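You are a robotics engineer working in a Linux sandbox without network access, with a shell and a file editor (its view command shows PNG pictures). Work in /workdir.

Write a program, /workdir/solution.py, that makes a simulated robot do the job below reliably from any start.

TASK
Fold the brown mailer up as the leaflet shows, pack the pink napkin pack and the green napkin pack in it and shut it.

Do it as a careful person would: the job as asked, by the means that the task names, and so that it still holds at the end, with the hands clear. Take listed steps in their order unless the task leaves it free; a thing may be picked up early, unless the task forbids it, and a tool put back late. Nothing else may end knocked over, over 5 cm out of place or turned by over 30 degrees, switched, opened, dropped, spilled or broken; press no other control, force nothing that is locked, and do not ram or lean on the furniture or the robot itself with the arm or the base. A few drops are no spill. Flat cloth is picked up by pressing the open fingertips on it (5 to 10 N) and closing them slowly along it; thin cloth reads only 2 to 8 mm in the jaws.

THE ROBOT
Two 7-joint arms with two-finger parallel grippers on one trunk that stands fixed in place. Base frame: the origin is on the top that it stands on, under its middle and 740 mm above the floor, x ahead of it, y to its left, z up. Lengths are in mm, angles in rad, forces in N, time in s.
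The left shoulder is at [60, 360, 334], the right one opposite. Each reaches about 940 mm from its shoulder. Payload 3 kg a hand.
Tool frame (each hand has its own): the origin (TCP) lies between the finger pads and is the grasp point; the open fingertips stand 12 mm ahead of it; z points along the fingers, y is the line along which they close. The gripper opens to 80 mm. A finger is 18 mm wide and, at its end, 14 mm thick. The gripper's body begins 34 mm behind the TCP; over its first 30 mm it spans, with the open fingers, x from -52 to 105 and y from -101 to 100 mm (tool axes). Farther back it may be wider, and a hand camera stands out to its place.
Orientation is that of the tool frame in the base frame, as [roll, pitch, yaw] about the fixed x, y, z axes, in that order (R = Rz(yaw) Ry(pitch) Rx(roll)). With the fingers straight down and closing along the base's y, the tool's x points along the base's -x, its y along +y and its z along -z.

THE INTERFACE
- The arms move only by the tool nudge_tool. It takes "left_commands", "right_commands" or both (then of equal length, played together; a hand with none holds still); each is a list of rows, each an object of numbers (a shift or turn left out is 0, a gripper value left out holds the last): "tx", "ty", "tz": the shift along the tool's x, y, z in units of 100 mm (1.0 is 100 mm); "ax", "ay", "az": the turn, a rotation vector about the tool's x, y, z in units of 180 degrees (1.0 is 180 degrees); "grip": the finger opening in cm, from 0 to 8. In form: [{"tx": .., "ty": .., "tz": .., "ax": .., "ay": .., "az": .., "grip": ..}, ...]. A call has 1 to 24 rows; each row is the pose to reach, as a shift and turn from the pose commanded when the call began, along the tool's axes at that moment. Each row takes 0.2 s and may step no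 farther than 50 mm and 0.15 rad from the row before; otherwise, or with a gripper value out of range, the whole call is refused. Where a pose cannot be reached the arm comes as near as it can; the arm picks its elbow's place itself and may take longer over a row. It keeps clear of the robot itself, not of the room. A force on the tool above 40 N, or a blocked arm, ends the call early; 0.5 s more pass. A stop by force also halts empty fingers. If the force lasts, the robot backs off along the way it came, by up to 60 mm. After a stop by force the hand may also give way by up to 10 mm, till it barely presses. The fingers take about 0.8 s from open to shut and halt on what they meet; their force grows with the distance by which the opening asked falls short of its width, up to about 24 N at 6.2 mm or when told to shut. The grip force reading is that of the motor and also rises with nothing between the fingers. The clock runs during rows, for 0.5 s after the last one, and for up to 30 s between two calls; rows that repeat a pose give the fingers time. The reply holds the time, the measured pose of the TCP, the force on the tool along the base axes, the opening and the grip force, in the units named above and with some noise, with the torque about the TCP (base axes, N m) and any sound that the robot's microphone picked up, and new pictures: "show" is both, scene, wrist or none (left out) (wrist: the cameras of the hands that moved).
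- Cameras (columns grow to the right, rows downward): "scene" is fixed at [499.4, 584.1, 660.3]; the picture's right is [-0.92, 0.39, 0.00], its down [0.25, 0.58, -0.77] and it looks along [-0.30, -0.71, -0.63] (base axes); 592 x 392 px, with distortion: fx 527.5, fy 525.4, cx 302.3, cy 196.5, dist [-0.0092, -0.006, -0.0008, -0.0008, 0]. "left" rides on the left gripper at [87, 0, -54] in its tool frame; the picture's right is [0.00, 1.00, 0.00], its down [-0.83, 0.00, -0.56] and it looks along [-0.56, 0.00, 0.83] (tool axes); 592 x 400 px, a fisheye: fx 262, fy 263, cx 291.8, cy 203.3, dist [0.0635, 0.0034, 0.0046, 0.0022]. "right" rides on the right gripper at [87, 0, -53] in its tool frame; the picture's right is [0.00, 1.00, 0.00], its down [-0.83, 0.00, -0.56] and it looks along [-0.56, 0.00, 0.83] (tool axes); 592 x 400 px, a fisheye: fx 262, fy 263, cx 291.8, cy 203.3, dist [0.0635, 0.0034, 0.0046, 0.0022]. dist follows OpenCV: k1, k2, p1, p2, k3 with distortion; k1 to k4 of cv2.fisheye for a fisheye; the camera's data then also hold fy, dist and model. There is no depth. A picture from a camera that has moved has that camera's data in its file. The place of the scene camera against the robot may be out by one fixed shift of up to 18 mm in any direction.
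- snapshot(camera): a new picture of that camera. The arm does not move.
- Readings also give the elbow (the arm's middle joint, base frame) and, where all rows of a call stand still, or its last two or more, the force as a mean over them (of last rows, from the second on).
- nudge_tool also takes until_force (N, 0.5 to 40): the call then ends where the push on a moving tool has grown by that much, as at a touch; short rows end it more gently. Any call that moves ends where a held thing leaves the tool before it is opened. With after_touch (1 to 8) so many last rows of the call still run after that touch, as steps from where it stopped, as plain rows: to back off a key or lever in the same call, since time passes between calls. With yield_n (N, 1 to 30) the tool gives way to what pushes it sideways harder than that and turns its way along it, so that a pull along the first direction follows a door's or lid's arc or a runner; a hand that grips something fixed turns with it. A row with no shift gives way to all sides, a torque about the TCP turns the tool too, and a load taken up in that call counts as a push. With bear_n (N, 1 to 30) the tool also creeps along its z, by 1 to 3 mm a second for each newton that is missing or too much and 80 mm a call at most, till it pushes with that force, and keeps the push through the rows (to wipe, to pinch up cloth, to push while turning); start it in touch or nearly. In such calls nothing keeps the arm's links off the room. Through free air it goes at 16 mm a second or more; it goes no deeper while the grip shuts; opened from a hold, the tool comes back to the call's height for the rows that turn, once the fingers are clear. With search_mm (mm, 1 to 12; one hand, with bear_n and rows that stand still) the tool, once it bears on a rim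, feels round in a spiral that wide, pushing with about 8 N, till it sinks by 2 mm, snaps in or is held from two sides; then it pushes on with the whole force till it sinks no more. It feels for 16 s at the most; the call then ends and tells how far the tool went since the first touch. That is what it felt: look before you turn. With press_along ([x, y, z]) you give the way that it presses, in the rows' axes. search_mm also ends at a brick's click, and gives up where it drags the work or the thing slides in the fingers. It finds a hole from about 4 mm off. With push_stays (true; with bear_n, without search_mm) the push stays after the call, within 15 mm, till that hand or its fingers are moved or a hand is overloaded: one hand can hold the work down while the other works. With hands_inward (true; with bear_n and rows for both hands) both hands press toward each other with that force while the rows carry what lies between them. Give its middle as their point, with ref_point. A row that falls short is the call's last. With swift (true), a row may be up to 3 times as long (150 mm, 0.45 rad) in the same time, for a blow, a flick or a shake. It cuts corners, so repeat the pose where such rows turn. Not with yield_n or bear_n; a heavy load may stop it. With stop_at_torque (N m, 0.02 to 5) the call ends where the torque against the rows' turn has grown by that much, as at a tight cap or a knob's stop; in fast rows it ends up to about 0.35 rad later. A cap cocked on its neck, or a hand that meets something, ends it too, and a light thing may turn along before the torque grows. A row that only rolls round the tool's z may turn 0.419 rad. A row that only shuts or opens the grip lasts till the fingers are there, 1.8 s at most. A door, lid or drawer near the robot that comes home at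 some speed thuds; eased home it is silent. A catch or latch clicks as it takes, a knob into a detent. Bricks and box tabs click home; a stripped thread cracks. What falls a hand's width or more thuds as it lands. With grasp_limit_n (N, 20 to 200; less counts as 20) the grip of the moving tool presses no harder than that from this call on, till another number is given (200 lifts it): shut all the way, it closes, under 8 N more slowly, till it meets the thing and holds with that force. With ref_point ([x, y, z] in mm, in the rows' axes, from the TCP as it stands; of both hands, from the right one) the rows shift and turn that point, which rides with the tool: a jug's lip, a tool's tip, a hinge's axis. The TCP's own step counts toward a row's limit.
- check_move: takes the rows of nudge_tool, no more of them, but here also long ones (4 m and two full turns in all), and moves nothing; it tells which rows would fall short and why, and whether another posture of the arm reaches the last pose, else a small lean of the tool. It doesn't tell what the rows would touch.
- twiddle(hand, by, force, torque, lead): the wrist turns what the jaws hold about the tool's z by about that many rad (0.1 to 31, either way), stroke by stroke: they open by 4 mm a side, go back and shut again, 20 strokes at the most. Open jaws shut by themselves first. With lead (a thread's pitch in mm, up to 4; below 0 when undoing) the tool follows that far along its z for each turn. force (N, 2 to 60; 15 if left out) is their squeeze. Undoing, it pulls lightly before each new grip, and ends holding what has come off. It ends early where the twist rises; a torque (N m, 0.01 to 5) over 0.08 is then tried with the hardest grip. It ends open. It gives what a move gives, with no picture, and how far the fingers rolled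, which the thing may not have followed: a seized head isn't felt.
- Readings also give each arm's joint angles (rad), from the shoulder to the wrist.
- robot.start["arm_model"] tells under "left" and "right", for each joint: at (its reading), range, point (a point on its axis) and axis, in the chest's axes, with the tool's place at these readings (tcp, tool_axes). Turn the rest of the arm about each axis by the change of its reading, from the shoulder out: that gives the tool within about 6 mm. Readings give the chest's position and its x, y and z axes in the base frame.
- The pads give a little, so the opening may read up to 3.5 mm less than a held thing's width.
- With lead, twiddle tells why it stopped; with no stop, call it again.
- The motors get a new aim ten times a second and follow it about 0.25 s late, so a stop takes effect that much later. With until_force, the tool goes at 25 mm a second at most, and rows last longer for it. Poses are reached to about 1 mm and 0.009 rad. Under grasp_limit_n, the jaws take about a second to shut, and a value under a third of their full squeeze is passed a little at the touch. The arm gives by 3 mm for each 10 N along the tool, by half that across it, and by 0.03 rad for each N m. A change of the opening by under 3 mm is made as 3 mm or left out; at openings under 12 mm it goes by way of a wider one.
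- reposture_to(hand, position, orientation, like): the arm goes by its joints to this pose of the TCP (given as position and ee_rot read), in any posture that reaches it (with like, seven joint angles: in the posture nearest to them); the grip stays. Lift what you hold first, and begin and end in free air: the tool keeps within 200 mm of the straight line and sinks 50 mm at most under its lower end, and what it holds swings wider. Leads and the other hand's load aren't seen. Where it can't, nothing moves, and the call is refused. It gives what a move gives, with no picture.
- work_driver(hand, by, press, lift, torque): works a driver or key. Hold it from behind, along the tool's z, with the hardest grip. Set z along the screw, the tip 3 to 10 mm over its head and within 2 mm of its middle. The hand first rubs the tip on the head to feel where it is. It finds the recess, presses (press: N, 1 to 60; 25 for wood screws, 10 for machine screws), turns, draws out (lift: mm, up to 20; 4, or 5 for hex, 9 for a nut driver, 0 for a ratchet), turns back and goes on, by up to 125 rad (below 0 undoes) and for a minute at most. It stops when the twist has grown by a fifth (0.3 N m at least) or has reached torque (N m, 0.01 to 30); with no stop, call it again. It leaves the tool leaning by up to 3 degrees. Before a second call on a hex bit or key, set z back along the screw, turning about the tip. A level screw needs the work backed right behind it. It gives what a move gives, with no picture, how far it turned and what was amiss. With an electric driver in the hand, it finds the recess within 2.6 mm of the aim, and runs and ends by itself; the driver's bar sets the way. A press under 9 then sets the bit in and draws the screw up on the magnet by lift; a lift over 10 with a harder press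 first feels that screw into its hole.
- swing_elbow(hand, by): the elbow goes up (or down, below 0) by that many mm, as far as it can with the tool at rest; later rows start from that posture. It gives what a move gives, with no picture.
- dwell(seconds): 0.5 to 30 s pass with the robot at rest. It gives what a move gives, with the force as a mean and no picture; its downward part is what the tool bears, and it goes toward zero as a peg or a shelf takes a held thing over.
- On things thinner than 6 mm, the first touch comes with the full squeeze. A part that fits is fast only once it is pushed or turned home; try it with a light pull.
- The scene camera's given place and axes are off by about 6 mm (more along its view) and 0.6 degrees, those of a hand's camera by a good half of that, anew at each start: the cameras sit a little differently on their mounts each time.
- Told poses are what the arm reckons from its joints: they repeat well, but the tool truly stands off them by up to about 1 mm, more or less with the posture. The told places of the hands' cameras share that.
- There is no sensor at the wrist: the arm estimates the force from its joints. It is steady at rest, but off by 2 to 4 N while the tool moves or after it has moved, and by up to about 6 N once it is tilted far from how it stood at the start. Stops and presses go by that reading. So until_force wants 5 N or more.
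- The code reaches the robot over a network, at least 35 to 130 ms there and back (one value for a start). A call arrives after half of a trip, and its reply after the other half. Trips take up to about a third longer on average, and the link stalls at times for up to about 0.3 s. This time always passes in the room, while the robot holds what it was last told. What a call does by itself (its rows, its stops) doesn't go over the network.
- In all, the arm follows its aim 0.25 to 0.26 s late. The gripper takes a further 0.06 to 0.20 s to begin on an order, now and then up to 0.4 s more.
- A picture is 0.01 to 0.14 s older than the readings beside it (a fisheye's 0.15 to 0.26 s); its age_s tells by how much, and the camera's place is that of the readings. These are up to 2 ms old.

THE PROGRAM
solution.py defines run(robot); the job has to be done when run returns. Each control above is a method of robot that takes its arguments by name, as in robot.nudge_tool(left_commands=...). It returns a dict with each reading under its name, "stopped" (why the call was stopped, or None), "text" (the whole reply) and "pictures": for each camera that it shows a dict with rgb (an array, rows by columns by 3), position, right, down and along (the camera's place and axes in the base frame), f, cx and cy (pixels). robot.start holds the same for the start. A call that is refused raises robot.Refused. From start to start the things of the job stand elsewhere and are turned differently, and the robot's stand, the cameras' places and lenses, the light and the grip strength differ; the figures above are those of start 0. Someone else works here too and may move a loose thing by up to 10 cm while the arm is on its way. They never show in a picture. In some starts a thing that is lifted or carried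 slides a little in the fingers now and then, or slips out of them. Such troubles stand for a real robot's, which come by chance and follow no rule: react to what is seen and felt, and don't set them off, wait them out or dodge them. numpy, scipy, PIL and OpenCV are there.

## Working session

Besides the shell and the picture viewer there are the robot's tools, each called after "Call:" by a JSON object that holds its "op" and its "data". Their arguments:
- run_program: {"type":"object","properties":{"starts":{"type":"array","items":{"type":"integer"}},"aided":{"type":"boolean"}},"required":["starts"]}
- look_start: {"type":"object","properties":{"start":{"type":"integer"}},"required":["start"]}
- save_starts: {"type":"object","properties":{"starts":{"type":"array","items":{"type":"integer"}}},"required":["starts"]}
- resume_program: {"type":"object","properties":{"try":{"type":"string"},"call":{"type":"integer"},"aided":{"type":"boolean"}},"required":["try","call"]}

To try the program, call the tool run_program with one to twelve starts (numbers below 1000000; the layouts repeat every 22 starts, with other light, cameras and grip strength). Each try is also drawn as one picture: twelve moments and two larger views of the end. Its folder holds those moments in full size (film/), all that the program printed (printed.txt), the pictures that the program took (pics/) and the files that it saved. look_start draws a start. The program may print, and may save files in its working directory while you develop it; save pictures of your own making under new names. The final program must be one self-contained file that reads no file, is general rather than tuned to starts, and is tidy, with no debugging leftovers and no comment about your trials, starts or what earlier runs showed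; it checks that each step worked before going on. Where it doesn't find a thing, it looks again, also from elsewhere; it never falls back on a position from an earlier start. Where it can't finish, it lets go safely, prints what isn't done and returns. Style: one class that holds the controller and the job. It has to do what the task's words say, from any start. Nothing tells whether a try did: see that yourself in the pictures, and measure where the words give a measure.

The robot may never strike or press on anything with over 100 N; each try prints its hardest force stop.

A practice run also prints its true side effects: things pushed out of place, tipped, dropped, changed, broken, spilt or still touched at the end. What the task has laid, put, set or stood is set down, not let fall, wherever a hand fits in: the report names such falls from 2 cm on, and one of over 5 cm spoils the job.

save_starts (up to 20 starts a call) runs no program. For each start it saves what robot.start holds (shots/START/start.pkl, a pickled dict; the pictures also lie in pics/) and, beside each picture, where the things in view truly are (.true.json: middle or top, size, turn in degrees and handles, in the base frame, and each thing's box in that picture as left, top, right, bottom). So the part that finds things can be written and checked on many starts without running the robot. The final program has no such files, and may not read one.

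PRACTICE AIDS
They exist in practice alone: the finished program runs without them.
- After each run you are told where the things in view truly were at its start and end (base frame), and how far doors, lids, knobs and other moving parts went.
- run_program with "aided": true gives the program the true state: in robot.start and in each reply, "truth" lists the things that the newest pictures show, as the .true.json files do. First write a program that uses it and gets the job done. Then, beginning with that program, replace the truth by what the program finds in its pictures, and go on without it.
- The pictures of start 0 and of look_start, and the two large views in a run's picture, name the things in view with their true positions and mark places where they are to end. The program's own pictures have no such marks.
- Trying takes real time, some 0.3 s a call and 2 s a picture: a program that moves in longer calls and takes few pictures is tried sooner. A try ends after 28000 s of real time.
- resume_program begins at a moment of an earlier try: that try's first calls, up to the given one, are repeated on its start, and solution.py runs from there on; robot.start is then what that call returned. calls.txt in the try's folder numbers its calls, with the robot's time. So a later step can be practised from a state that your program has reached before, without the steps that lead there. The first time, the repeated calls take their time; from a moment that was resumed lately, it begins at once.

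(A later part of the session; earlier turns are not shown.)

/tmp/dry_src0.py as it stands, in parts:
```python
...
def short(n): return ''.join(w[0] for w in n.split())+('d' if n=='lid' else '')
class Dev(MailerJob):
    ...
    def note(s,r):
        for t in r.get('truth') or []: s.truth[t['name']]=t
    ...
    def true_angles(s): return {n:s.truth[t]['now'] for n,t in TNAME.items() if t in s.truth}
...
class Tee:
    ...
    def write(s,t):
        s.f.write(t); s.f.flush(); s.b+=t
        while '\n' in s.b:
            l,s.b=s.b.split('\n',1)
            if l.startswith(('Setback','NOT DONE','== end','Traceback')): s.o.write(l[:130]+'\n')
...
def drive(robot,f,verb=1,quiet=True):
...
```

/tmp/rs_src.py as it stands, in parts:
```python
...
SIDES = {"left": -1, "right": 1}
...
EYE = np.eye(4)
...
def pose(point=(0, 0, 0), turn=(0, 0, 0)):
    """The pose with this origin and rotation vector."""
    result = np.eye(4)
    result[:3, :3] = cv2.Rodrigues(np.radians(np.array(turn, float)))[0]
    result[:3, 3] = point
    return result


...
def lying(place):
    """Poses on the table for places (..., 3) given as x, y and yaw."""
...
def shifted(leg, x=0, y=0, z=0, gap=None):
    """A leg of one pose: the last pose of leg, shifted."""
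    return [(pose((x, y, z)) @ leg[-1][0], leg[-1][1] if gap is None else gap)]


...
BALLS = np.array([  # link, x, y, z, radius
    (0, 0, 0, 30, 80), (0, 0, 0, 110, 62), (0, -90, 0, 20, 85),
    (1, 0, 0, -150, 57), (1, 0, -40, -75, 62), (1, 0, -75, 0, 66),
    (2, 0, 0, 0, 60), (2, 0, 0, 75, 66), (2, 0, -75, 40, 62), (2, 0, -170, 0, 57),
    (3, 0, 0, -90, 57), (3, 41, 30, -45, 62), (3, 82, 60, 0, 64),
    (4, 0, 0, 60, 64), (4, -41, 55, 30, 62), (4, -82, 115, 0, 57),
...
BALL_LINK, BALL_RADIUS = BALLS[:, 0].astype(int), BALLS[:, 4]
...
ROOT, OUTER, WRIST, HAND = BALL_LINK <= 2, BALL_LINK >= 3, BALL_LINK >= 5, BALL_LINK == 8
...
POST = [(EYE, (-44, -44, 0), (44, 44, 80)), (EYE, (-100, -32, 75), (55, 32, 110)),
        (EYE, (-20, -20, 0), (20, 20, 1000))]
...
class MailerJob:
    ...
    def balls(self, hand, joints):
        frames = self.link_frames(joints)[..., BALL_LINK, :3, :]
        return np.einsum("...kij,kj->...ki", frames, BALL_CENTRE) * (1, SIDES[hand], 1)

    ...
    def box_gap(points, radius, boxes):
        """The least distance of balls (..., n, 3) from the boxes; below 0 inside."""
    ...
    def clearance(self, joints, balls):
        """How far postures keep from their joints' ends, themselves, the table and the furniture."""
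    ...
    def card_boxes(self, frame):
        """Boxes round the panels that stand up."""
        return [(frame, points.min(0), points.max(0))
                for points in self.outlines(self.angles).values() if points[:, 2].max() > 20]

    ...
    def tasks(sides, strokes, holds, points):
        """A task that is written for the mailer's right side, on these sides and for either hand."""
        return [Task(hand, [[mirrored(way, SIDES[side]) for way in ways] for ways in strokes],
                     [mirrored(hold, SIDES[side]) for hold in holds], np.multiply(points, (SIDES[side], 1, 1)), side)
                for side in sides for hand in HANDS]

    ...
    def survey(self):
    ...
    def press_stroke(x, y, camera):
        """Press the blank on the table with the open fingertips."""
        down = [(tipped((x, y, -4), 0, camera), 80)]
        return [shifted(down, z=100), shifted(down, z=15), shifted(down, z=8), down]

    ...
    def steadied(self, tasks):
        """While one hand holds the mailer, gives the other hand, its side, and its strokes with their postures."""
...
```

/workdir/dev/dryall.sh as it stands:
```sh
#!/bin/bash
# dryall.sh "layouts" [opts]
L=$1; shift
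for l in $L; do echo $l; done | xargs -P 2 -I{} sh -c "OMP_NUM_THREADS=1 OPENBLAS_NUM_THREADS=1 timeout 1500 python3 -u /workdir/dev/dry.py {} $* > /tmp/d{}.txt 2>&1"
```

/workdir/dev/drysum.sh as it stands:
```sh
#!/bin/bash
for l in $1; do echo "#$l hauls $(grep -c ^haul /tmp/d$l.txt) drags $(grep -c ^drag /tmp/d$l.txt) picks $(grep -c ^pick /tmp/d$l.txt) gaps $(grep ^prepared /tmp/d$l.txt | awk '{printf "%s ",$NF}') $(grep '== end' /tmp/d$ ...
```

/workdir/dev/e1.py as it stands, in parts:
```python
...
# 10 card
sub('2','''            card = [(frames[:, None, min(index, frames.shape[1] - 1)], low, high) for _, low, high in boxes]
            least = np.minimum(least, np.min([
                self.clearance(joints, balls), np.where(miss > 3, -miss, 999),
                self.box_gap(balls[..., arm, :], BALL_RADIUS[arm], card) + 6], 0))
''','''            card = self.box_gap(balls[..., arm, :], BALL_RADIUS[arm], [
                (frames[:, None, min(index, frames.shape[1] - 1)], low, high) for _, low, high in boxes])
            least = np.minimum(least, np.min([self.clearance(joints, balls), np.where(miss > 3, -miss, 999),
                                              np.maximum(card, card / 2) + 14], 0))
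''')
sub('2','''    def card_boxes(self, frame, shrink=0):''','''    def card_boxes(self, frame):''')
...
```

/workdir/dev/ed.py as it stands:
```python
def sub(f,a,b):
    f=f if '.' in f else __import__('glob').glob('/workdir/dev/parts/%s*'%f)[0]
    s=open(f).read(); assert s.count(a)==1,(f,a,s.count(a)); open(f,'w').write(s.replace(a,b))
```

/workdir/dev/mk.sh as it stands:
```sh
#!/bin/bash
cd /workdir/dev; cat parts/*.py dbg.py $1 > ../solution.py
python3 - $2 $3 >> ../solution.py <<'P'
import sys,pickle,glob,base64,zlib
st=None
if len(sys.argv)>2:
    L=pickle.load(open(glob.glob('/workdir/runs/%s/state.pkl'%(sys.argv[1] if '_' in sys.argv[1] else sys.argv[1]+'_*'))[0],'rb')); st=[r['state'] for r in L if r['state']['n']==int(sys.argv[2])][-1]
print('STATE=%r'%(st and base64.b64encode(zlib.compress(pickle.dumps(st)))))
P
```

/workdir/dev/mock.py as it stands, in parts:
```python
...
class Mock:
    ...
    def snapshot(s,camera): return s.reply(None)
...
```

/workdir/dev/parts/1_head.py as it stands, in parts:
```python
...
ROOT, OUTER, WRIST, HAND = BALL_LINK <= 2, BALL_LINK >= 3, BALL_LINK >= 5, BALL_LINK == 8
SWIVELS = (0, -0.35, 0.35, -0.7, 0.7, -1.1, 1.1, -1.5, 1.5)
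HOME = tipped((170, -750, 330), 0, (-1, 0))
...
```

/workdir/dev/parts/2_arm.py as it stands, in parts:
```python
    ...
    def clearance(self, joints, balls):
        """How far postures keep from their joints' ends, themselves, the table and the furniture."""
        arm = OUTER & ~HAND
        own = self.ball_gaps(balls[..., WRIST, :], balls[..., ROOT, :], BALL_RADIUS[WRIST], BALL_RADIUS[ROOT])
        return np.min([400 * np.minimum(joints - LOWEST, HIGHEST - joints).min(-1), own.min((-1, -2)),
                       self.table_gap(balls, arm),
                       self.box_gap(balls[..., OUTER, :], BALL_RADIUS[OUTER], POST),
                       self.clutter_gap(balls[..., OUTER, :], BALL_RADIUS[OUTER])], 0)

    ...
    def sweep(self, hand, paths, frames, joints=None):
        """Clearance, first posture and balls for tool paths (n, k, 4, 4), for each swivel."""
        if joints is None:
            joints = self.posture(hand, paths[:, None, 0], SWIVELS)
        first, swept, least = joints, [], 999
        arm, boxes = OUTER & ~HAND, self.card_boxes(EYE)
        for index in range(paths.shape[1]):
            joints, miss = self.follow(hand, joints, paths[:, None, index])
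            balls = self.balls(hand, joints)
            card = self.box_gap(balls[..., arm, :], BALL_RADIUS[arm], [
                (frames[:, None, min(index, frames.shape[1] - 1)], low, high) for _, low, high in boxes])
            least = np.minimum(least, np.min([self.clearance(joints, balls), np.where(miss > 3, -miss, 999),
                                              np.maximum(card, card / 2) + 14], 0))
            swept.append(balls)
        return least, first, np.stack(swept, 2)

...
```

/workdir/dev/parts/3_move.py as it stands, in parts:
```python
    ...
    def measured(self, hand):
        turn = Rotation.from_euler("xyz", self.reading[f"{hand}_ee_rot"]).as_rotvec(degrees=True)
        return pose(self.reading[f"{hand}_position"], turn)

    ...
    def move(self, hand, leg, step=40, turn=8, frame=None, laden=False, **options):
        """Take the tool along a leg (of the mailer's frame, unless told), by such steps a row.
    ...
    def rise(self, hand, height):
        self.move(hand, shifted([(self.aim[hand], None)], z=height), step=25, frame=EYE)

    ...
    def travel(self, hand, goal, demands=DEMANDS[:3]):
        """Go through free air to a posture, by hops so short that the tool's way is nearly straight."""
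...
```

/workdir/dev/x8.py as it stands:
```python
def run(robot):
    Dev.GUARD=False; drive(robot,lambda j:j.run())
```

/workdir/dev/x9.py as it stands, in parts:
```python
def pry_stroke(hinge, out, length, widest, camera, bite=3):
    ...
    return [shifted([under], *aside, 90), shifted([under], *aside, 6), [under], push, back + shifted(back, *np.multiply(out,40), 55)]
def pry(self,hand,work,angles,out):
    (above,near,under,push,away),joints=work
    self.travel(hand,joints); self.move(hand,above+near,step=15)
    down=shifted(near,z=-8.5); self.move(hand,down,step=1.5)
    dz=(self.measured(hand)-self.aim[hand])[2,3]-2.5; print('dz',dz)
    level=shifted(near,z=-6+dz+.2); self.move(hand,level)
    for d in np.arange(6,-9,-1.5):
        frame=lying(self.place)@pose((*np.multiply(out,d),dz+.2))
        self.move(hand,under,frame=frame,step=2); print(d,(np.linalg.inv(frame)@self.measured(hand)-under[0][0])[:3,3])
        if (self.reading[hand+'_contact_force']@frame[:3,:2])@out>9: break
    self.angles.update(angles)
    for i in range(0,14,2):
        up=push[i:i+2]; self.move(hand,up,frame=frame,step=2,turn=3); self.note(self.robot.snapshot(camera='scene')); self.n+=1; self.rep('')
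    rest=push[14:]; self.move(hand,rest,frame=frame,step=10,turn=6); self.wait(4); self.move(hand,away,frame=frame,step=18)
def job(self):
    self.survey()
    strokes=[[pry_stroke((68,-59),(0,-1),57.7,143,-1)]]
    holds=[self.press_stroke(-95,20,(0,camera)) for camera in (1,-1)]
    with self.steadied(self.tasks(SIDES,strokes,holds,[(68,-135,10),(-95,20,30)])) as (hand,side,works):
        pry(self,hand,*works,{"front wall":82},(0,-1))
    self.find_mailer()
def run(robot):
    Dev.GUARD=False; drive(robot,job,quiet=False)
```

Call:
{"op": "run_program", "data": {"starts": [1], "aided": true}}

```text
start 1: the program ran to its end; ended at 139 s after 90 calls; force stops 0; side effects: none; picture: runs/059_start1/film.png
truly, at the start (base frame, mm): brown mailer middle [234.0, 10.0, 2.0], turned 72.0 degrees; pink napkin pack middle [235.0, -324.0, 8.0], turned -79.0 degrees; brown mailer inside top [231.0, 11.0, 3.0], turned 72.0 degrees; green napkin pack middle [207.0, 324.0, 8.0], turned 45.0 degrees; brown mailer left front ear middle [281.0, -132.0, 2.0], turned to -0.0 degrees (shut 90.0, open 0.0); brown mailer front wall middle [319.0, -16.0, 2.0], turned to 0.0 degrees (shut 90.0, open 0.0); brown mailer left wall top middle [186.0, -143.0, 2.0], turned to 0.0 degrees (shut 90.0, open 0.0); brown mailer left outer wall middle [196.0, -112.0, 2.0], turned to -0.0 degrees (shut 90.0, open 0.0); brown mailer left inner wall middle [176.0, -174.0, 2.0], turned to 0.0 degrees (shut 90.0, open 0.0); brown mailer right front ear middle [354.0, 99.0, 2.0], turned to -0.0 degrees (shut 90.0, open 0.0)
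truly, at the end (base frame, mm): brown mailer middle [232.0, 11.0, 2.0], turned 72.0 degrees; pink napkin pack middle [235.0, -324.0, 8.0], turned -79.0 degrees; brown mailer inside top [228.0, 12.0, 3.0], turned 72.0 degrees; green napkin pack middle [207.0, 324.0, 8.0], turned 45.0 degrees; brown mailer front wall middle [315.0, -17.0, 2.0], turned to 0.4 degrees (shut 90.0, open 0.0); brown mailer back wall middle [148.0, 39.0, 2.0], turned to 0.0 degrees (shut 90.0, open 0.0); brown mailer right outer wall middle [272.0, 132.0, 2.0], turned to -0.0 degrees (shut 90.0, open 0.0); brown mailer left outer wall middle [191.0, -111.0, 2.0], turned to 0.0 degrees (shut 90.0, open 0.0); brown mailer right front ear middle [353.0, 98.0, 2.0], turned to 0.0 degrees (shut 90.0, open 0.0); brown mailer left front ear middle [276.0, -132.0, 2.0], turned to 0.0 degrees (shut 90.0, open 0.0); brown mailer right wall top middle [283.0, 163.0, 2.0], turned to 0.6 degrees (shut 90.0, open 0.0); brown mailer right back ear middle [187.0, 153.0, 2.0], turned to 0.0 degrees (shut 90.0, open 0.0); brown mailer left wall top middle [181.0, -142.0, 2.0], turned to -0.0 degrees (shut 90.0, open 0.0); brown mailer left back ear middle [111.0, -77.0, 2.0], turned to 0.0 degrees (shut 90.0, open 0.0); brown mailer right inner wall middle [293.0, 194.0, 2.0], turned to -0.0 degrees (shut 90.0, open 0.0); brown mailer left inner wall middle [171.0, -173.0, 2.0], turned to -0.0 degrees (shut 90.0, open 0.0)
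truly, parts that move: brown mailer left front ear turns from 90 (shut) to 0 (open) degrees: -0 at the start, -0 to -0 on the way, 0 at the end; brown mailer front wall turns from 90 (shut) to 0 (open) degrees: 0 at the start, 0 to 0.5 on the way, 0.4 at the end; brown mailer left wall top turns from 90 (shut) to 0 (open) degrees: 0 at the start, 0 to 0 on the way, -0 at the end; brown mailer left outer wall turns from 90 (shut) to 0 (open) degrees: -0 at the start, -0 to -0 on the way, 0 at the end; brown mailer left inner wall turns from 90 (shut) to 0 (open) degrees: 0 at the start, 0 to 0 on the way, -0 at the end; brown mailer right front ear turns from 90 (shut) to 0 (open) degrees: -0 at the start, -0 to -0 on the way, 0 at the end; brown mailer right inner wall turns from 90 (shut) to 0 (open) degrees: 0 at the start, 0 to 0 on the way, -0 at the end; brown mailer right wall top turns from 90 (shut) to 0 (open) degrees: 0 at the start, 0 to 0.6 on the way, 0.6 at the end
   posture left off 0.21 False
  37 pack pink [ 238.  -323.6  102. ] err [3.  0.4 1. ] z 8.0 tilt 0
  37 pack green [207.5 325.   47. ] err [0.5 1.  2. ] z 8.0 tilt 0
37 survey [234.8  10.7  72.7] err [-1.   0.6 -0.7]  
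table [[-1.0, 0.0, 338.0], [0.0, -1.0, 648.0], [1.0, 0.0, 398.0], [0.0, 1.0, 648.0]]
prepared right side left [234.8  10.7  72.7] hold [0] cpu0 gap 19
  45 glance [-1.3  1.  -0. ] 0.003 0.003 true [-0.8 -0.7 -0.7]
46 take_hold M-1+1-1  |l F-0,-2,0 w80.0
47 close M-1+1-1  |l F-1,-1,0 w80.0
48 steadied M-1+1-1  |l F1,0,29 w80.0 e7
   posture right off 0.36 False
   posture right off 0.36 True
53 pry M-1+1-1  |r F0,-1,1 w54.0
54 down M-1+1-1  |r F-2,2,7 w53.8 e3
dz 0.04580660579072493
55 level M-1+1-1  |r F-0,2,0 w54.0
56 under M-1+1-1  |r F-1,-1,0 w54.0
6.0 [-0.8 -0.1  0.2]
57 under M-1+1-1  |r F-2,-1,0 w54.0
4.5 [-0.8  0.2  0.3]
58 under M-1+1-1  |r F-2,0,2 w54.0
3.0 [-0.9 -0.2  0.3]
59 under M-1+1-1  |r F-2,-3,-0 w54.5
1.5 [-0.8 -1.2  0.1]
60 under M-1+1-1  |r F-7,-6,8 w54.8 e2
0.0 [-0.8 -2.1 -0.2]
61 under M-1+1-1  |r F-5,-8,0 w55.0 e3
-1.5 [-0.9 -2.9  0.4]
62 under M-1+2-1  |r F-4,-9,1 w55.0 e3
-3.0 [-1.9 -2.5  0.4]
63 under M-1+3-1  |r F-6,-12,-1 w55.5 e3
-4.5 [-1.9 -2.7  0.2]
64 up M-1+4-2  |r F-2,-1,0 w54.0
65  M-1+4-2 
66 up M-1+4-2  |r F-1,-0,-1 w54.0
67  M-1+4-2 
68 up M-1+4-2  |r F-1,-3,1 w54.0
69  M-1+4-2 
70 up M-1+4-2  |r F-1,-2,-0 w54.0
71  M-1+4-2 
72 up M-1+4-2  |r F-0,-1,2 w54.0
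73  M-1+4-2 
74 up M-1+3-2  |r F-0,-2,0 w54.0
75  M-1+3-2 
76 up M-1+3-2  |r F1,-2,1 w54.0
77  M-1+3-2 
78 rest M-1+3-2  |r F-0,-1,1 w54.0
80 away M-1+3-2  |r F-1,-1,1 w54.0
85 leave_hold M-1+3-1  |l F-1,-0,0 w80.0
86 leave_hold M-1+3-1  |l F-1,-2,-1 w80.0
90 find[0.001] [232.5  11.9  71.9] err [-1.   0.2  0.1] fw=0+4 
== end: call 90 t139 cpu6
```

```bash
cd /workdir/dev; python3 - <<'E'
from ed import sub
s=open('x9.py').read()
s=s[:s.index('def pry(self')]+'''
def pry(self,hand,work,angles,out):
    (above,near,under,push,away),joints=work
    self.travel(hand,joints); self.move(hand,above+near,step=15)
    down=shifted(near,z=-8.5); self.move(hand,down,step=1.5)
    dz=(self.measured(hand)-self.aim[hand])[2,3]-2.5; print('dz',dz)
    level=shifted(near,z=-6+dz+.2); self.move(hand,level)
    for d in np.arange(4.5,-9,-1.5):
        frame=lying(self.place)@pose((*np.multiply(out,d),dz+.2))
        self.move(hand,under,frame=frame,step=2); print(d,(np.linalg.inv(frame)@self.measured(hand)-under[0][0])[:3,3])
        if (self.reading[hand+'_contact_force']@frame[:3,:2])@out>11: break
    for z in np.arange(.7,8,.7):
        up=shifted(under,z=z); self.move(hand,up,frame=frame); self.note(self.robot.snapshot(camera='scene')); self.n+=1
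        print(z,(np.linalg.inv(frame)@self.measured(hand)-under[0][0])[:3,3],{short(k):v for k,v in self.true_angles().items() if abs(v)>.15})
    self.robot.snapshot(camera=hand)
    self.rise(hand,60)
def job(self):
    self.survey()
    strokes=[[pry_stroke((98.2,0),(1,0),121.3,70,c) for c in (1,-1)]]
    holds=[self.press_stroke(-20,0,c) for c in ((0,1),(0,-1),(-1,0))]
    with self.steadied(self.tasks(SIDES,strokes,holds,[(240,0,10)])) as (hand,side,works):
        pry(self,hand,*works,{},(SIDES[side],0))
def run(robot):
    Dev.GUARD=False; drive(robot,job,quiet=False)
'''
open('x9.py','w').write(s)
E
./mk.sh x9.py 059_start1 37
```

```text
(no output)
```

Call:
{"op": "resume_program", "data": {"try": "059_start1", "call": 37, "aided": true}}

```text
start 1: the program ran to its end; ended at 159 s after 73 calls; force stops 0; side effects: none; picture: runs/060_start1/film.png
truly, at the start (base frame, mm): brown mailer middle [234.0, 10.0, 2.0], turned 72.0 degrees; pink napkin pack middle [235.0, -324.0, 8.0], turned -79.0 degrees; brown mailer inside top [231.0, 11.0, 3.0], turned 72.0 degrees; green napkin pack middle [207.0, 324.0, 8.0], turned 45.0 degrees; brown mailer left front ear middle [281.0, -132.0, 2.0], turned to -0.0 degrees (shut 90.0, open 0.0); brown mailer front wall middle [319.0, -16.0, 2.0], turned to 0.0 degrees (shut 90.0, open 0.0); brown mailer left wall top middle [186.0, -143.0, 2.0], turned to 0.0 degrees (shut 90.0, open 0.0); brown mailer left outer wall middle [196.0, -112.0, 2.0], turned to -0.0 degrees (shut 90.0, open 0.0); brown mailer left inner wall middle [176.0, -174.0, 2.0], turned to 0.0 degrees (shut 90.0, open 0.0); brown mailer right front ear middle [354.0, 99.0, 2.0], turned to -0.0 degrees (shut 90.0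, open 0.0)
truly, at the end (base frame, mm): brown mailer middle [276.0, 0.0, 2.0], turned 71.0 degrees; pink napkin pack middle [235.0, -324.0, 8.0], turned -79.0 degrees; brown mailer inside top [272.0, 1.0, 3.0], turned 71.0 degrees; green napkin pack middle [207.0, 324.0, 8.0], turned 45.0 degrees; brown mailer front wall middle [359.0, -29.0, 2.0], turned to 0.2 degrees (shut 90.0, open 0.0); brown mailer back wall middle [192.0, 29.0, 2.0], turned to 0.0 degrees (shut 90.0, open 0.0); brown mailer left outer wall middle [234.0, -121.0, 2.0], turned to 0.3 degrees (shut 90.0, open 0.0); brown mailer left front ear middle [319.0, -143.0, 2.0], turned to 0.0 degrees (shut 90.0, open 0.0); brown mailer left back ear middle [154.0, -86.0, 2.0], turned to 0.0 degrees (shut 90.0, open 0.0); brown mailer left wall top middle [223.0, -152.0, 2.0], turned to -0.0 degrees (shut 90.0, open 0.0); brown mailer right outer wall middle [318.0, 121.0, 2.0], turned to 0.0 degrees (shut 90.0, open 0.0); brown mailer right front ear middle [398.0, 86.0, 2.0], turned to 0.0 degrees (shut 90.0, open 0.0); brown mailer right back ear middle [233.0, 143.0, 2.0], turned to 0.0 degrees (shut 90.0, open 0.0); brown mailer left inner wall middle [213.0, -182.0, 2.0], turned to -0.0 degrees (shut 90.0, open 0.0); brown mailer lid middle [110.0, 57.0, 2.0], turned to -0.0 degrees (shut 90.0, open 0.0); brown mailer right wall top middle [328.0, 152.0, 2.0], turned to 0.2 degrees (shut 90.0, open 0.0)
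truly, parts that move: brown mailer left front ear turns from 90 (shut) to 0 (open) degrees: -0 at the start, -0 to -0 on the way, 0 at the end; brown mailer front wall turns from 90 (shut) to 0 (open) degrees: 0 at the start, 0 to 0.2 on the way, 0.2 at the end; brown mailer left wall top turns from 90 (shut) to 0 (open) degrees: 0 at the start, 0 to 0 on the way, -0 at the end; brown mailer left outer wall turns from 90 (shut) to 0 (open) degrees: -0 at the start, -0 to 0.3 on the way, 0.3 at the end; brown mailer left inner wall turns from 90 (shut) to 0 (open) degrees: 0 at the start, 0 to 0 on the way, -0 at the end; brown mailer right front ear turns from 90 (shut) to 0 (open) degrees: -0 at the start, -0 to -0 on the way, 0 at the end; brown mailer right inner wall turns from 90 (shut) to 0 (open) degrees: 0 at the start, 0 to 2 on the way, 0.3 at the end; brown mailer right wall top turns from 90 (shut) to 0 (open) degrees: 0 at the start, 0 to 2.2 on the way, 0.2 at the end
 w60.0 e3
45 drag M+5-21-1  |r F-1,3,8 w60.0 e2
46 rise M+5-22-1  |r F-0,-2,-2 w60.0
49 find[0.001] [310.2  -0.8  71.9] err [-0.2  0.1  0.1]  
drag [-20.2   0.8]
  54 glance [ 1.8 -0.9 -0. ] 0.002 0.003 true [-0.2 -0.2  0.1]
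55 drag M-0+0+0  |r F1,0,2 w60.0
56 down M-0+0+0  |r F-1,0,5 w60.0 e2
57 drag M-3+13-1  |r F-1,-3,9 w60.0 e2
58 rise M-3+13-1  |r F-1,0,-2 w60.0
62 find[0.001] [277.1   1.   71.2] err [-0.4  1.1 -0.2]  
prepared left side right [277.1   1.   71.2] hold [0] cpu14 gap 19
  66 glance [-0.7  0.6 -0. ] 0.001 0.001 true [-1.1 -0.  -0.2]
67 take_hold M-0+1-0  |r F0,-1,-1 w80.0
68 close M-0+1-0  |r F1,-2,1 w80.0
69 steadied M-0+1-0  |r F-5,1,25 w80.0 e7
74 pry M-0+1-0  |l F-1,1,0 w54.0
75 down M-0+1-0  |l F-1,1,6 w54.0 e2
dz -0.054193394209274715
76 level M-0+1-0  |l F-1,0,2 w54.0
77 under M-0+1-0  |l F-1,0,-1 w54.0
4.5 [ 0.3 -0.   0.1]
78 under M-0+1-0  |l F3,1,-1 w54.5
3.0 [1.1 0.1 0. ]
79 under M-0+1-0  |l F5,1,-1 w54.8 e2
1.5 [2.4 0.1 0. ]
80 under M-0+1-0  |l F10,1,-1 w55.5 e3
0.0 [ 3.3 -0.1  0. ]
81 under M-1+1-0  |l F12,1,-1 w55.8 e4
-1.5 [ 3.6 -0.2 -0.2]
82 up M-1+1-0  |l F13,-2,-1 w55.8 e3
0.7 [ 3.4 -0.2  1.3] {'fw': 0.2, 'low': 0.3, 'row': 0.6}
84 up M-1+1-0  |l F9,1,-1 w55.2 e4
1.4 [ 3.6 -0.1  1.3] {'fw': 0.2, 'low': 0.3, 'row': 0.6}
86 up M-1+1-0  |l F12,1,-1 w55.5 e4
2.0999999999999996 [ 3.7 -0.1  2.2] {'fw': 0.2, 'low': 0.3, 'row': 0.9, 'rwt': 0.3}
88 up M-1+1-0  |l F11,0,-1 w55.5 e4
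2.8 [ 3.7 -0.2  2.2] {'fw': 0.2, 'low': 0.3, 'row': 0.9, 'rwt': 0.3}
90 up M-1+1-0  |l F9,0,-0 w55.2 e4
3.5 [3.5 0.  3.3] {'fw': 0.2, 'low': 0.3, 'row': 1.3, 'rwt': 0.3, 'riw': 0.2}
92 up M-1+1-0 row=2 |l F10,0,0 w55.5 e3
4.2 [ 3.4 -0.2  4.2] {'fw': 0.2, 'low': 0.3, 'row': 1.7, 'rwt': 0.5, 'riw': 0.3}
94 up M-1+1-0  |l F9,0,0 w55.2 e3
4.8999999999999995 [ 3.4 -0.2  4.2] {'fw': 0.2, 'low': 0.3, 'row': 1.7, 'rwt': 0.5, 'riw': 0.3}
96 up M-1+1-0  |l F10,1,0 w55.2 e4
5.6 [ 3.6 -0.1  5.4] {'fw': 0.2, 'low': 0.3, 'row': 1.7, 'rwt': 1.0, 'riw': 0.8}
98 up M-1+1-0 rwt=2 |l F9,1,0 w55.2 e4
6.3 [ 3.5 -0.2  6.4] {'fw': 0.2, 'low': 0.3, 'row': 1.7, 'rwt': 1.5, 'riw': 1.3}
100 up M-1+1-0  |l F9,1,0 w55.2 e4
7.0 [ 3.5 -0.2  6.4] {'fw': 0.2, 'low': 0.3, 'row': 1.7, 'rwt': 1.5, 'riw': 1.3}
102 up M-1+1-0 riw=2 |l F9,-1,0 w55.2 e3
7.7 [ 3.2 -0.2  7.8] {'fw': 0.2, 'low': 0.3, 'row': 1.6, 'rwt': 2.2, 'riw': 2.0}
104 rise M-1+1-0 row=0 riw=0 |l F-2,-0,-1 w54.0
108 leave_hold M-1+1-0  |r F1,-1,2 w80.0
109 leave_hold M-1+1-0  |r F-1,-1,0 w80.0
== end: call 109 t159 cpu15
```

```bash
cd /workdir/dev; cp x9.py x10_pry.py; timeout 560 ./dryall.sh "3 16"; ./drysum.sh "3 16" 8 2>/dev/null; tail -3 /tmp/d3.txt /tmp/d16.txt
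```

```text
#3 hauls 17 drags 2 picks 4 gaps 13 19 20 20 24 20 28 5 23 3 23 22 16 16 23   call 703 t1551 cpu275
      !! {'right_l6_0|tuck flap': 0.0}
      !! {'right_l6_0|tuck flap': -10.0}
      !! {'left q4': 3.02}
      !! {'left_l6_0|tuck flap': -14.0}
      !! {'left_palm|post1': -7.0}
      !! {'right_palm|post1': 2.0}
      !! {'right_palm|post1': 2.0, 'right_block|post1': 1.0}
      !! {'right_palm|post1': 3.0, 'right_block|post1': 1.0}
#16 hauls 15 drags 2 picks 4 gaps 12 19 10 20 28 8 24 7 24 6 23 22 16 16 23   call 697 t1506 cpu276
      !! {'left_l5_2|tuck flap': -29.0}
      !! {'left_l5_2|tuck flap': -14.0}
      !! {'right q4': 3.02}
      !! {'left q4': 3.02}
      !! {'right_l5_2|tuck flap': -10.0}
      !! {'left_l5_2|tuck flap': -1.0}
      !! {'left_l5_2|tuck flap': -19.0}
tail: option used in invalid context -- 3
```

```bash
cd /workdir/dev; grep -v "^haul" /tmp/d16.txt | cut -c1-140 | tail -42; grep -n "l6_0\|post1" -B4 /tmp/d3.txt | cut -c1-140 | head -60; grep -n "def clear" -A28 mock.py
```

```text
== raising the front wall: call 39 t77 cpu3
drag [ 126. -147.]
drag [ 69.6 -83.6]
prepared left side right [231.4  60.9  67. ] hold [1] cpu4 gap 12
== raising the back wall: call 90 t175 cpu7
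prepared left side left [215.4 120.1 -97.5] hold [0] cpu11 gap 19
== folding the ears: call 141 t297 cpu18
prepared right side right [275.3  81.5 -22.4] hold [0] cpu15 gap 10
prepared right side left [200.7  40.9  96.3] hold [0] cpu5 gap 20
prepared right side left [244.8 -18.5 141.9] hold [2] cpu14 gap 28
      !! {'left_l5_2|tuck flap': -29.0}
      !! {'left_l5_2|tuck flap': -14.0}
prepared right side right [243.   -0.3  36.6] hold [2] cpu4 gap 8
== rolling the side walls: call 296 t617 cpu60
prepared left side right [184.7 139.   35.9] hold [2] cpu4 gap 24
prepared right side right [274.6  38.7 -84. ] hold [0] cpu55 gap 7
      !! {'right q4': 3.02}
prepared right side left [ 185.4 -200.5  140.2] hold [3] cpu8 gap 24
prepared left side left [260.3 -20.6 -99.9] hold [0] cpu47 gap 6
      !! {'left q4': 3.02}
== packing the pink pack: call 470 t1012 cpu177
prepared left side None [213.3   0.2 139.6] hold [] cpu4 gap 23
pick left pink [220. 660. 270.] [-1.1 -0.  -0.   2.9  0.   0.3 -2.7] lean 0
== packing the green pack: call 505 t1091 cpu182
pick left green [164. 530.  17.] [-0.7 -0.   0.   2.8 -0.3  1.1 -0.2] lean 42
set down [220. 660. 300.]
prepared left side None [211.7   1.4 139.3] hold [] cpu0 gap 22
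pick left green [220. 660. 300.] [-1.  -0.1 -0.   2.9  0.   0.3  1.1] lean 0
== folding the lid's wings: call 540 t1163 cpu185
prepared right side left [214.3  -0.9 154.2] hold [1] cpu36 gap 16
      !! {'right_l5_2|tuck flap': -10.0}
      !! {'right_l5_2|tuck flap': -10.0}
prepared left side right [200.9   0.5  18.1] hold [1] cpu35 gap 16
== creasing the tuck: call 618 t1327 cpu257
      !! {'left_l5_2|tuck flap': -1.0}
      !! {'left_l5_2|tuck flap': -19.0}
      !! {'left_l5_2|tuck flap': -19.0}
prepared right side left [199.8  -1.1 124. ] hold [0] cpu17 gap 23
== folding the tuck: call 668 t1433 cpu275
== shutting the lid: call 679 t1461 cpu275
== end: call 697 t1506 cpu276
real 281
10-haul right [222.6  14.6  96. ] [218.8  67.3 178.5] [215. 120. 261.]
11-prepared left side left [215.4 120.1 -98.5] hold [0] cpu9 gap 19
12-== folding the ears: call 136 t291 cpu21
13-haul right [216.2 120.3 -98.3] [258.1  80.1  -0.8] [200.   40.   96.7]
14:      !! {'right_l6_0|tuck flap': 0.0}
15:      !! {'right_l6_0|tuck flap': 0.0}
--
18-prepared left side right [200.7 -39.1  80.3] hold [0] cpu3 gap 20
19-haul right [202.9 -40.6  80.3] [216.5 -10.3  57.8] [230.   20.   35.3]
20-prepared left side right [229.8  21.5  35.9] hold [2] cpu6 gap 24
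21-haul right [230.   21.9  35.6] [252.5 201.  -84.4] [ 275.    20.  -204.4]
22:      !! {'right_l6_0|tuck flap': -10.0}
--
33-prepared right side right [245.3  39.4 -70.9] hold [0] cpu48 gap 3
34-== packing the pink pack: call 439 t970 cpu160
35-haul right [244.6  39.  -71.3] [237.3  19.5 -48.8] [230.    0.  -26.3]
36-haul left [230.    0.  -26.3] [222.5  50.  -48.8] [215.  100.  -71.3]
37:      !! {'left_l6_0|tuck flap': -14.0}
38:      !! {'left_l6_0|tuck flap': -14.0}
39:      !! {'left_palm|post1': -7.0}
40:      !! {'left_palm|post1': -7.0}
--
44-pick left green [198. 529.  50.] [-0.9 -0.1  0.   2.9 -0.   0.8 -0. ] lean 25
45-set down [220. 660. 270.]
46-haul right [211.7 101.4 -71.7] [248.3  80.7 -49.2] [185.   60.  -26.7]
47-haul right [185.   60.  -26.7] [200.   50.  -49.2] [215.   40.  -71.7]
48:      !! {'right_palm|post1': 2.0}
49:      !! {'right_palm|post1': 2.0, 'right_block|post1': 1.0}
50:      !! {'right_palm|post1': 3.0, 'right_block|post1': 1.0}
51:      !! {'right_palm|post1': -5.0}
52:      !! {'right_palm|post1': -4.0}
53-prepared left side None [216.1  38.8 -71.6] hold [] cpu12 gap 22
54-pick left green [220. 660. 270.] [-1.1 -0.  -0.   2.9  0.   0.3 -2.7] lean 0
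55-== folding the lid's wings: call 554 t1209 cpu188
56-haul right [215.5  37.9 -71.8] [207.7  28.9 -34.3] [200.   20.    3.2]
57:      !! {'right_palm|post1': -4.0}
58:      !! {'right_palm|post1': -2.0}
154:    def clear(s):
155-        m,d=s.m,s.d; a,b=s.pairs.T
156-        near=np.linalg.norm(d.geom_xpos[a]-d.geom_xpos[b],axis=1)-m.geom_rbound[a]-m.geom_rbound[b]<s.warn/1000
157-        for i,j in s.pairs[near]:
158-            x=mujoco.mj_geomDistance(m,d,i,j,s.warn/1000+.001,None)*1000
159-            if x<s.warn and x!=0:
160-                k=m.geom(i).name+'|'+m.geom(j).name
161-                if k.endswith('table') and x>s.warn/3: continue
162-                s.log[k]=min(s.log.get(k,99),round(x))
163-        f=np.zeros(6)
164-        for i,c in enumerate(d.contact[:d.ncon]):
165-            n=[m.geom(c.geom1).name,m.geom(c.geom2).name]
166-            if any('_' in x for x in n):
167-                mujoco.mj_contactForce(m,d,i,f); k='|'.join(sorted(x.replace('_f-1','_f').replace('_f1','_f') for x in n)); s.touch[k]=max(s.touch.get(k,0),round(f[0],1))
168-    def dump(s,f,state=None): pickle.dump(dict(state=state,bore=s.bore,qpos=s.d.qpos.copy(),ctrl=s.d.ctrl.copy(),mp=s.d.mocap_pos.copy(),mq=s.d.mocap_quat.copy(),rest=s.rest.copy(),q=dict(s.q),cmd=dict(s.cmd),grip=dict(s.grip)),open(f,'wb'))
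169-    def restore(s,f):
170-        o=pickle.load(open(f,'rb')); d=s.d; d.qpos[:]=o['qpos']; d.qvel[:]=0; d.ctrl[:]=o['ctrl']; d.mocap_pos[:]=o['mp']; d.mocap_quat[:]=o['mq']; s.rest=o['rest']; s.q=o['q']; s.cmd=o['cmd']; s.grip=o['grip']; s.state=o['state']; s.bore=o['bore']
171-        s.plastic(); mujoco.mj_forward(s.m,d); s.start={**s.start,**s.reply(None)}
172-    def advance(s,A,B,T=.2,until=None,f0=None):
173-        n=max(1,int(round(T/.01))); W={h:logR(A[h][1].T@B[h][1]) for h in B}
174-        for k in range(1,n+1):
175-            for h in B: s.aim(h,A[h][0]+(B[h][0]-A[h][0])*k/n,A[h][1]@cv2.Rodrigues(W[h]*k/n)[0])
176-            mujoco.mj_step(s.m,s.d,5); s.plastic()
177-            for h in B:
178-                F=s.force(h)
179-                if np.linalg.norm(F)>40 or (until and np.linalg.norm(F-f0[h])>until): return 'stopped (%s hand): force %.0f N'%(h,np.linalg.norm(F))
180-    def solve(s,h,p,R):
181-        s.q[h],e,r=ik(h,s.q[h],p,R); s.links(h)
182-        if e>1 or r>.01: s.log[h+' short']=max(s.log.get(h+' short',0),round(e+r*200))
```

```bash
cd /workdir/dev; python3 - <<'E'
from ed import sub
sub('2','''        arm, boxes = OUTER & ~HAND, self.card_boxes(EYE)
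''','''        boxes = self.card_boxes(EYE)
''')
sub('2','''            card = self.box_gap(balls[..., arm, :], BALL_RADIUS[arm], [
                (frames[:, None, min(index, frames.shape[1] - 1)], low, high) for _, low, high in boxes])
            least = np.minimum(least, np.min([self.clearance(joints, balls), np.where(miss > 3, -miss, 999),
                                              np.maximum(card, card / 2) + 14], 0))
''','''            card = [(frames[:, None, min(index, frames.shape[1] - 1)], low, high) for _, low, high in boxes]
            least = np.minimum(least, np.min([
                self.clearance(joints, balls), np.where(miss > 3, -miss, 999),
                self.box_gap(balls[..., SWINGING, :], BALL_RADIUS[SWINGING], card) + 8], 0))
''')
sub('1','''SWIVELS = (''','''SWINGING = OUTER & (np.arange(len(BALLS)) < 24)  # the balls whose place a tool pose leaves open
SWIVELS = (''')
sub('2','''self.box_gap(balls[..., OUTER, :], BALL_RADIUS[OUTER], POST),''','''self.box_gap(balls[..., OUTER, :], BALL_RADIUS[OUTER], POST) - 4,''')
E
rm -rf old/parts_061; cp -r parts old/parts_061; ./mk.sh x8.py; nohup ./dryall.sh "0 1 2 3 4 5 6 7 8 9 10 11 12 13 14 15 16 17 18 21" >/dev/null 2>&1 &
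sleep 100; cat /tmp/d0.txt | head -20
```

```text
== laying the pink pack aside: call 18 t38 cpu1
== laying the green pack aside: call 18 t38 cpu1
pick right green [152. 217. -92.] [ 0.6  0.6  0.8  2.1 -0.6  0.7  0.3] lean 0
set down [ 340. -580.  270.]
== raising the front wall: call 32 t68 cpu3
drag [ 74. 263.]
drag [ 49.5 181.7]
prepared right side left [309.8  41.2 129. ] hold [0] cpu4 gap 18
== raising the back wall: call 74 t166 cpu7
haul right [310.8  41.  129. ] [300.4  30.5 204. ] [290.  20. 279.]
prepared left side left [290.4  20.1 -80.5] hold [0] cpu6 gap 24
== folding the ears: call 122 t293 cpu14
haul right [291.2  20.3 -80.3] [305.6  10.1 -65.3] [320.    0.  -50.3]
prepared left side left [320.3   1.5 -50.4] hold [0] cpu4 gap 23
prepared right side right [320.6   0.6 -51.4] hold [0] cpu0 gap 11
      !! {'left q6': -0.56}
prepared right side right [321.3   1.5 -51.7] hold [1] cpu1 gap 22
haul right [323.6   0.1 -51.7] [321.8   0.  -89.2] [ 320.     0.  -126.7]
prepared left side left [ 319.8    1.5 -126.1] hold [1] cpu6 gap 21
== rolling the side walls: call 245 t561 cpu28
```

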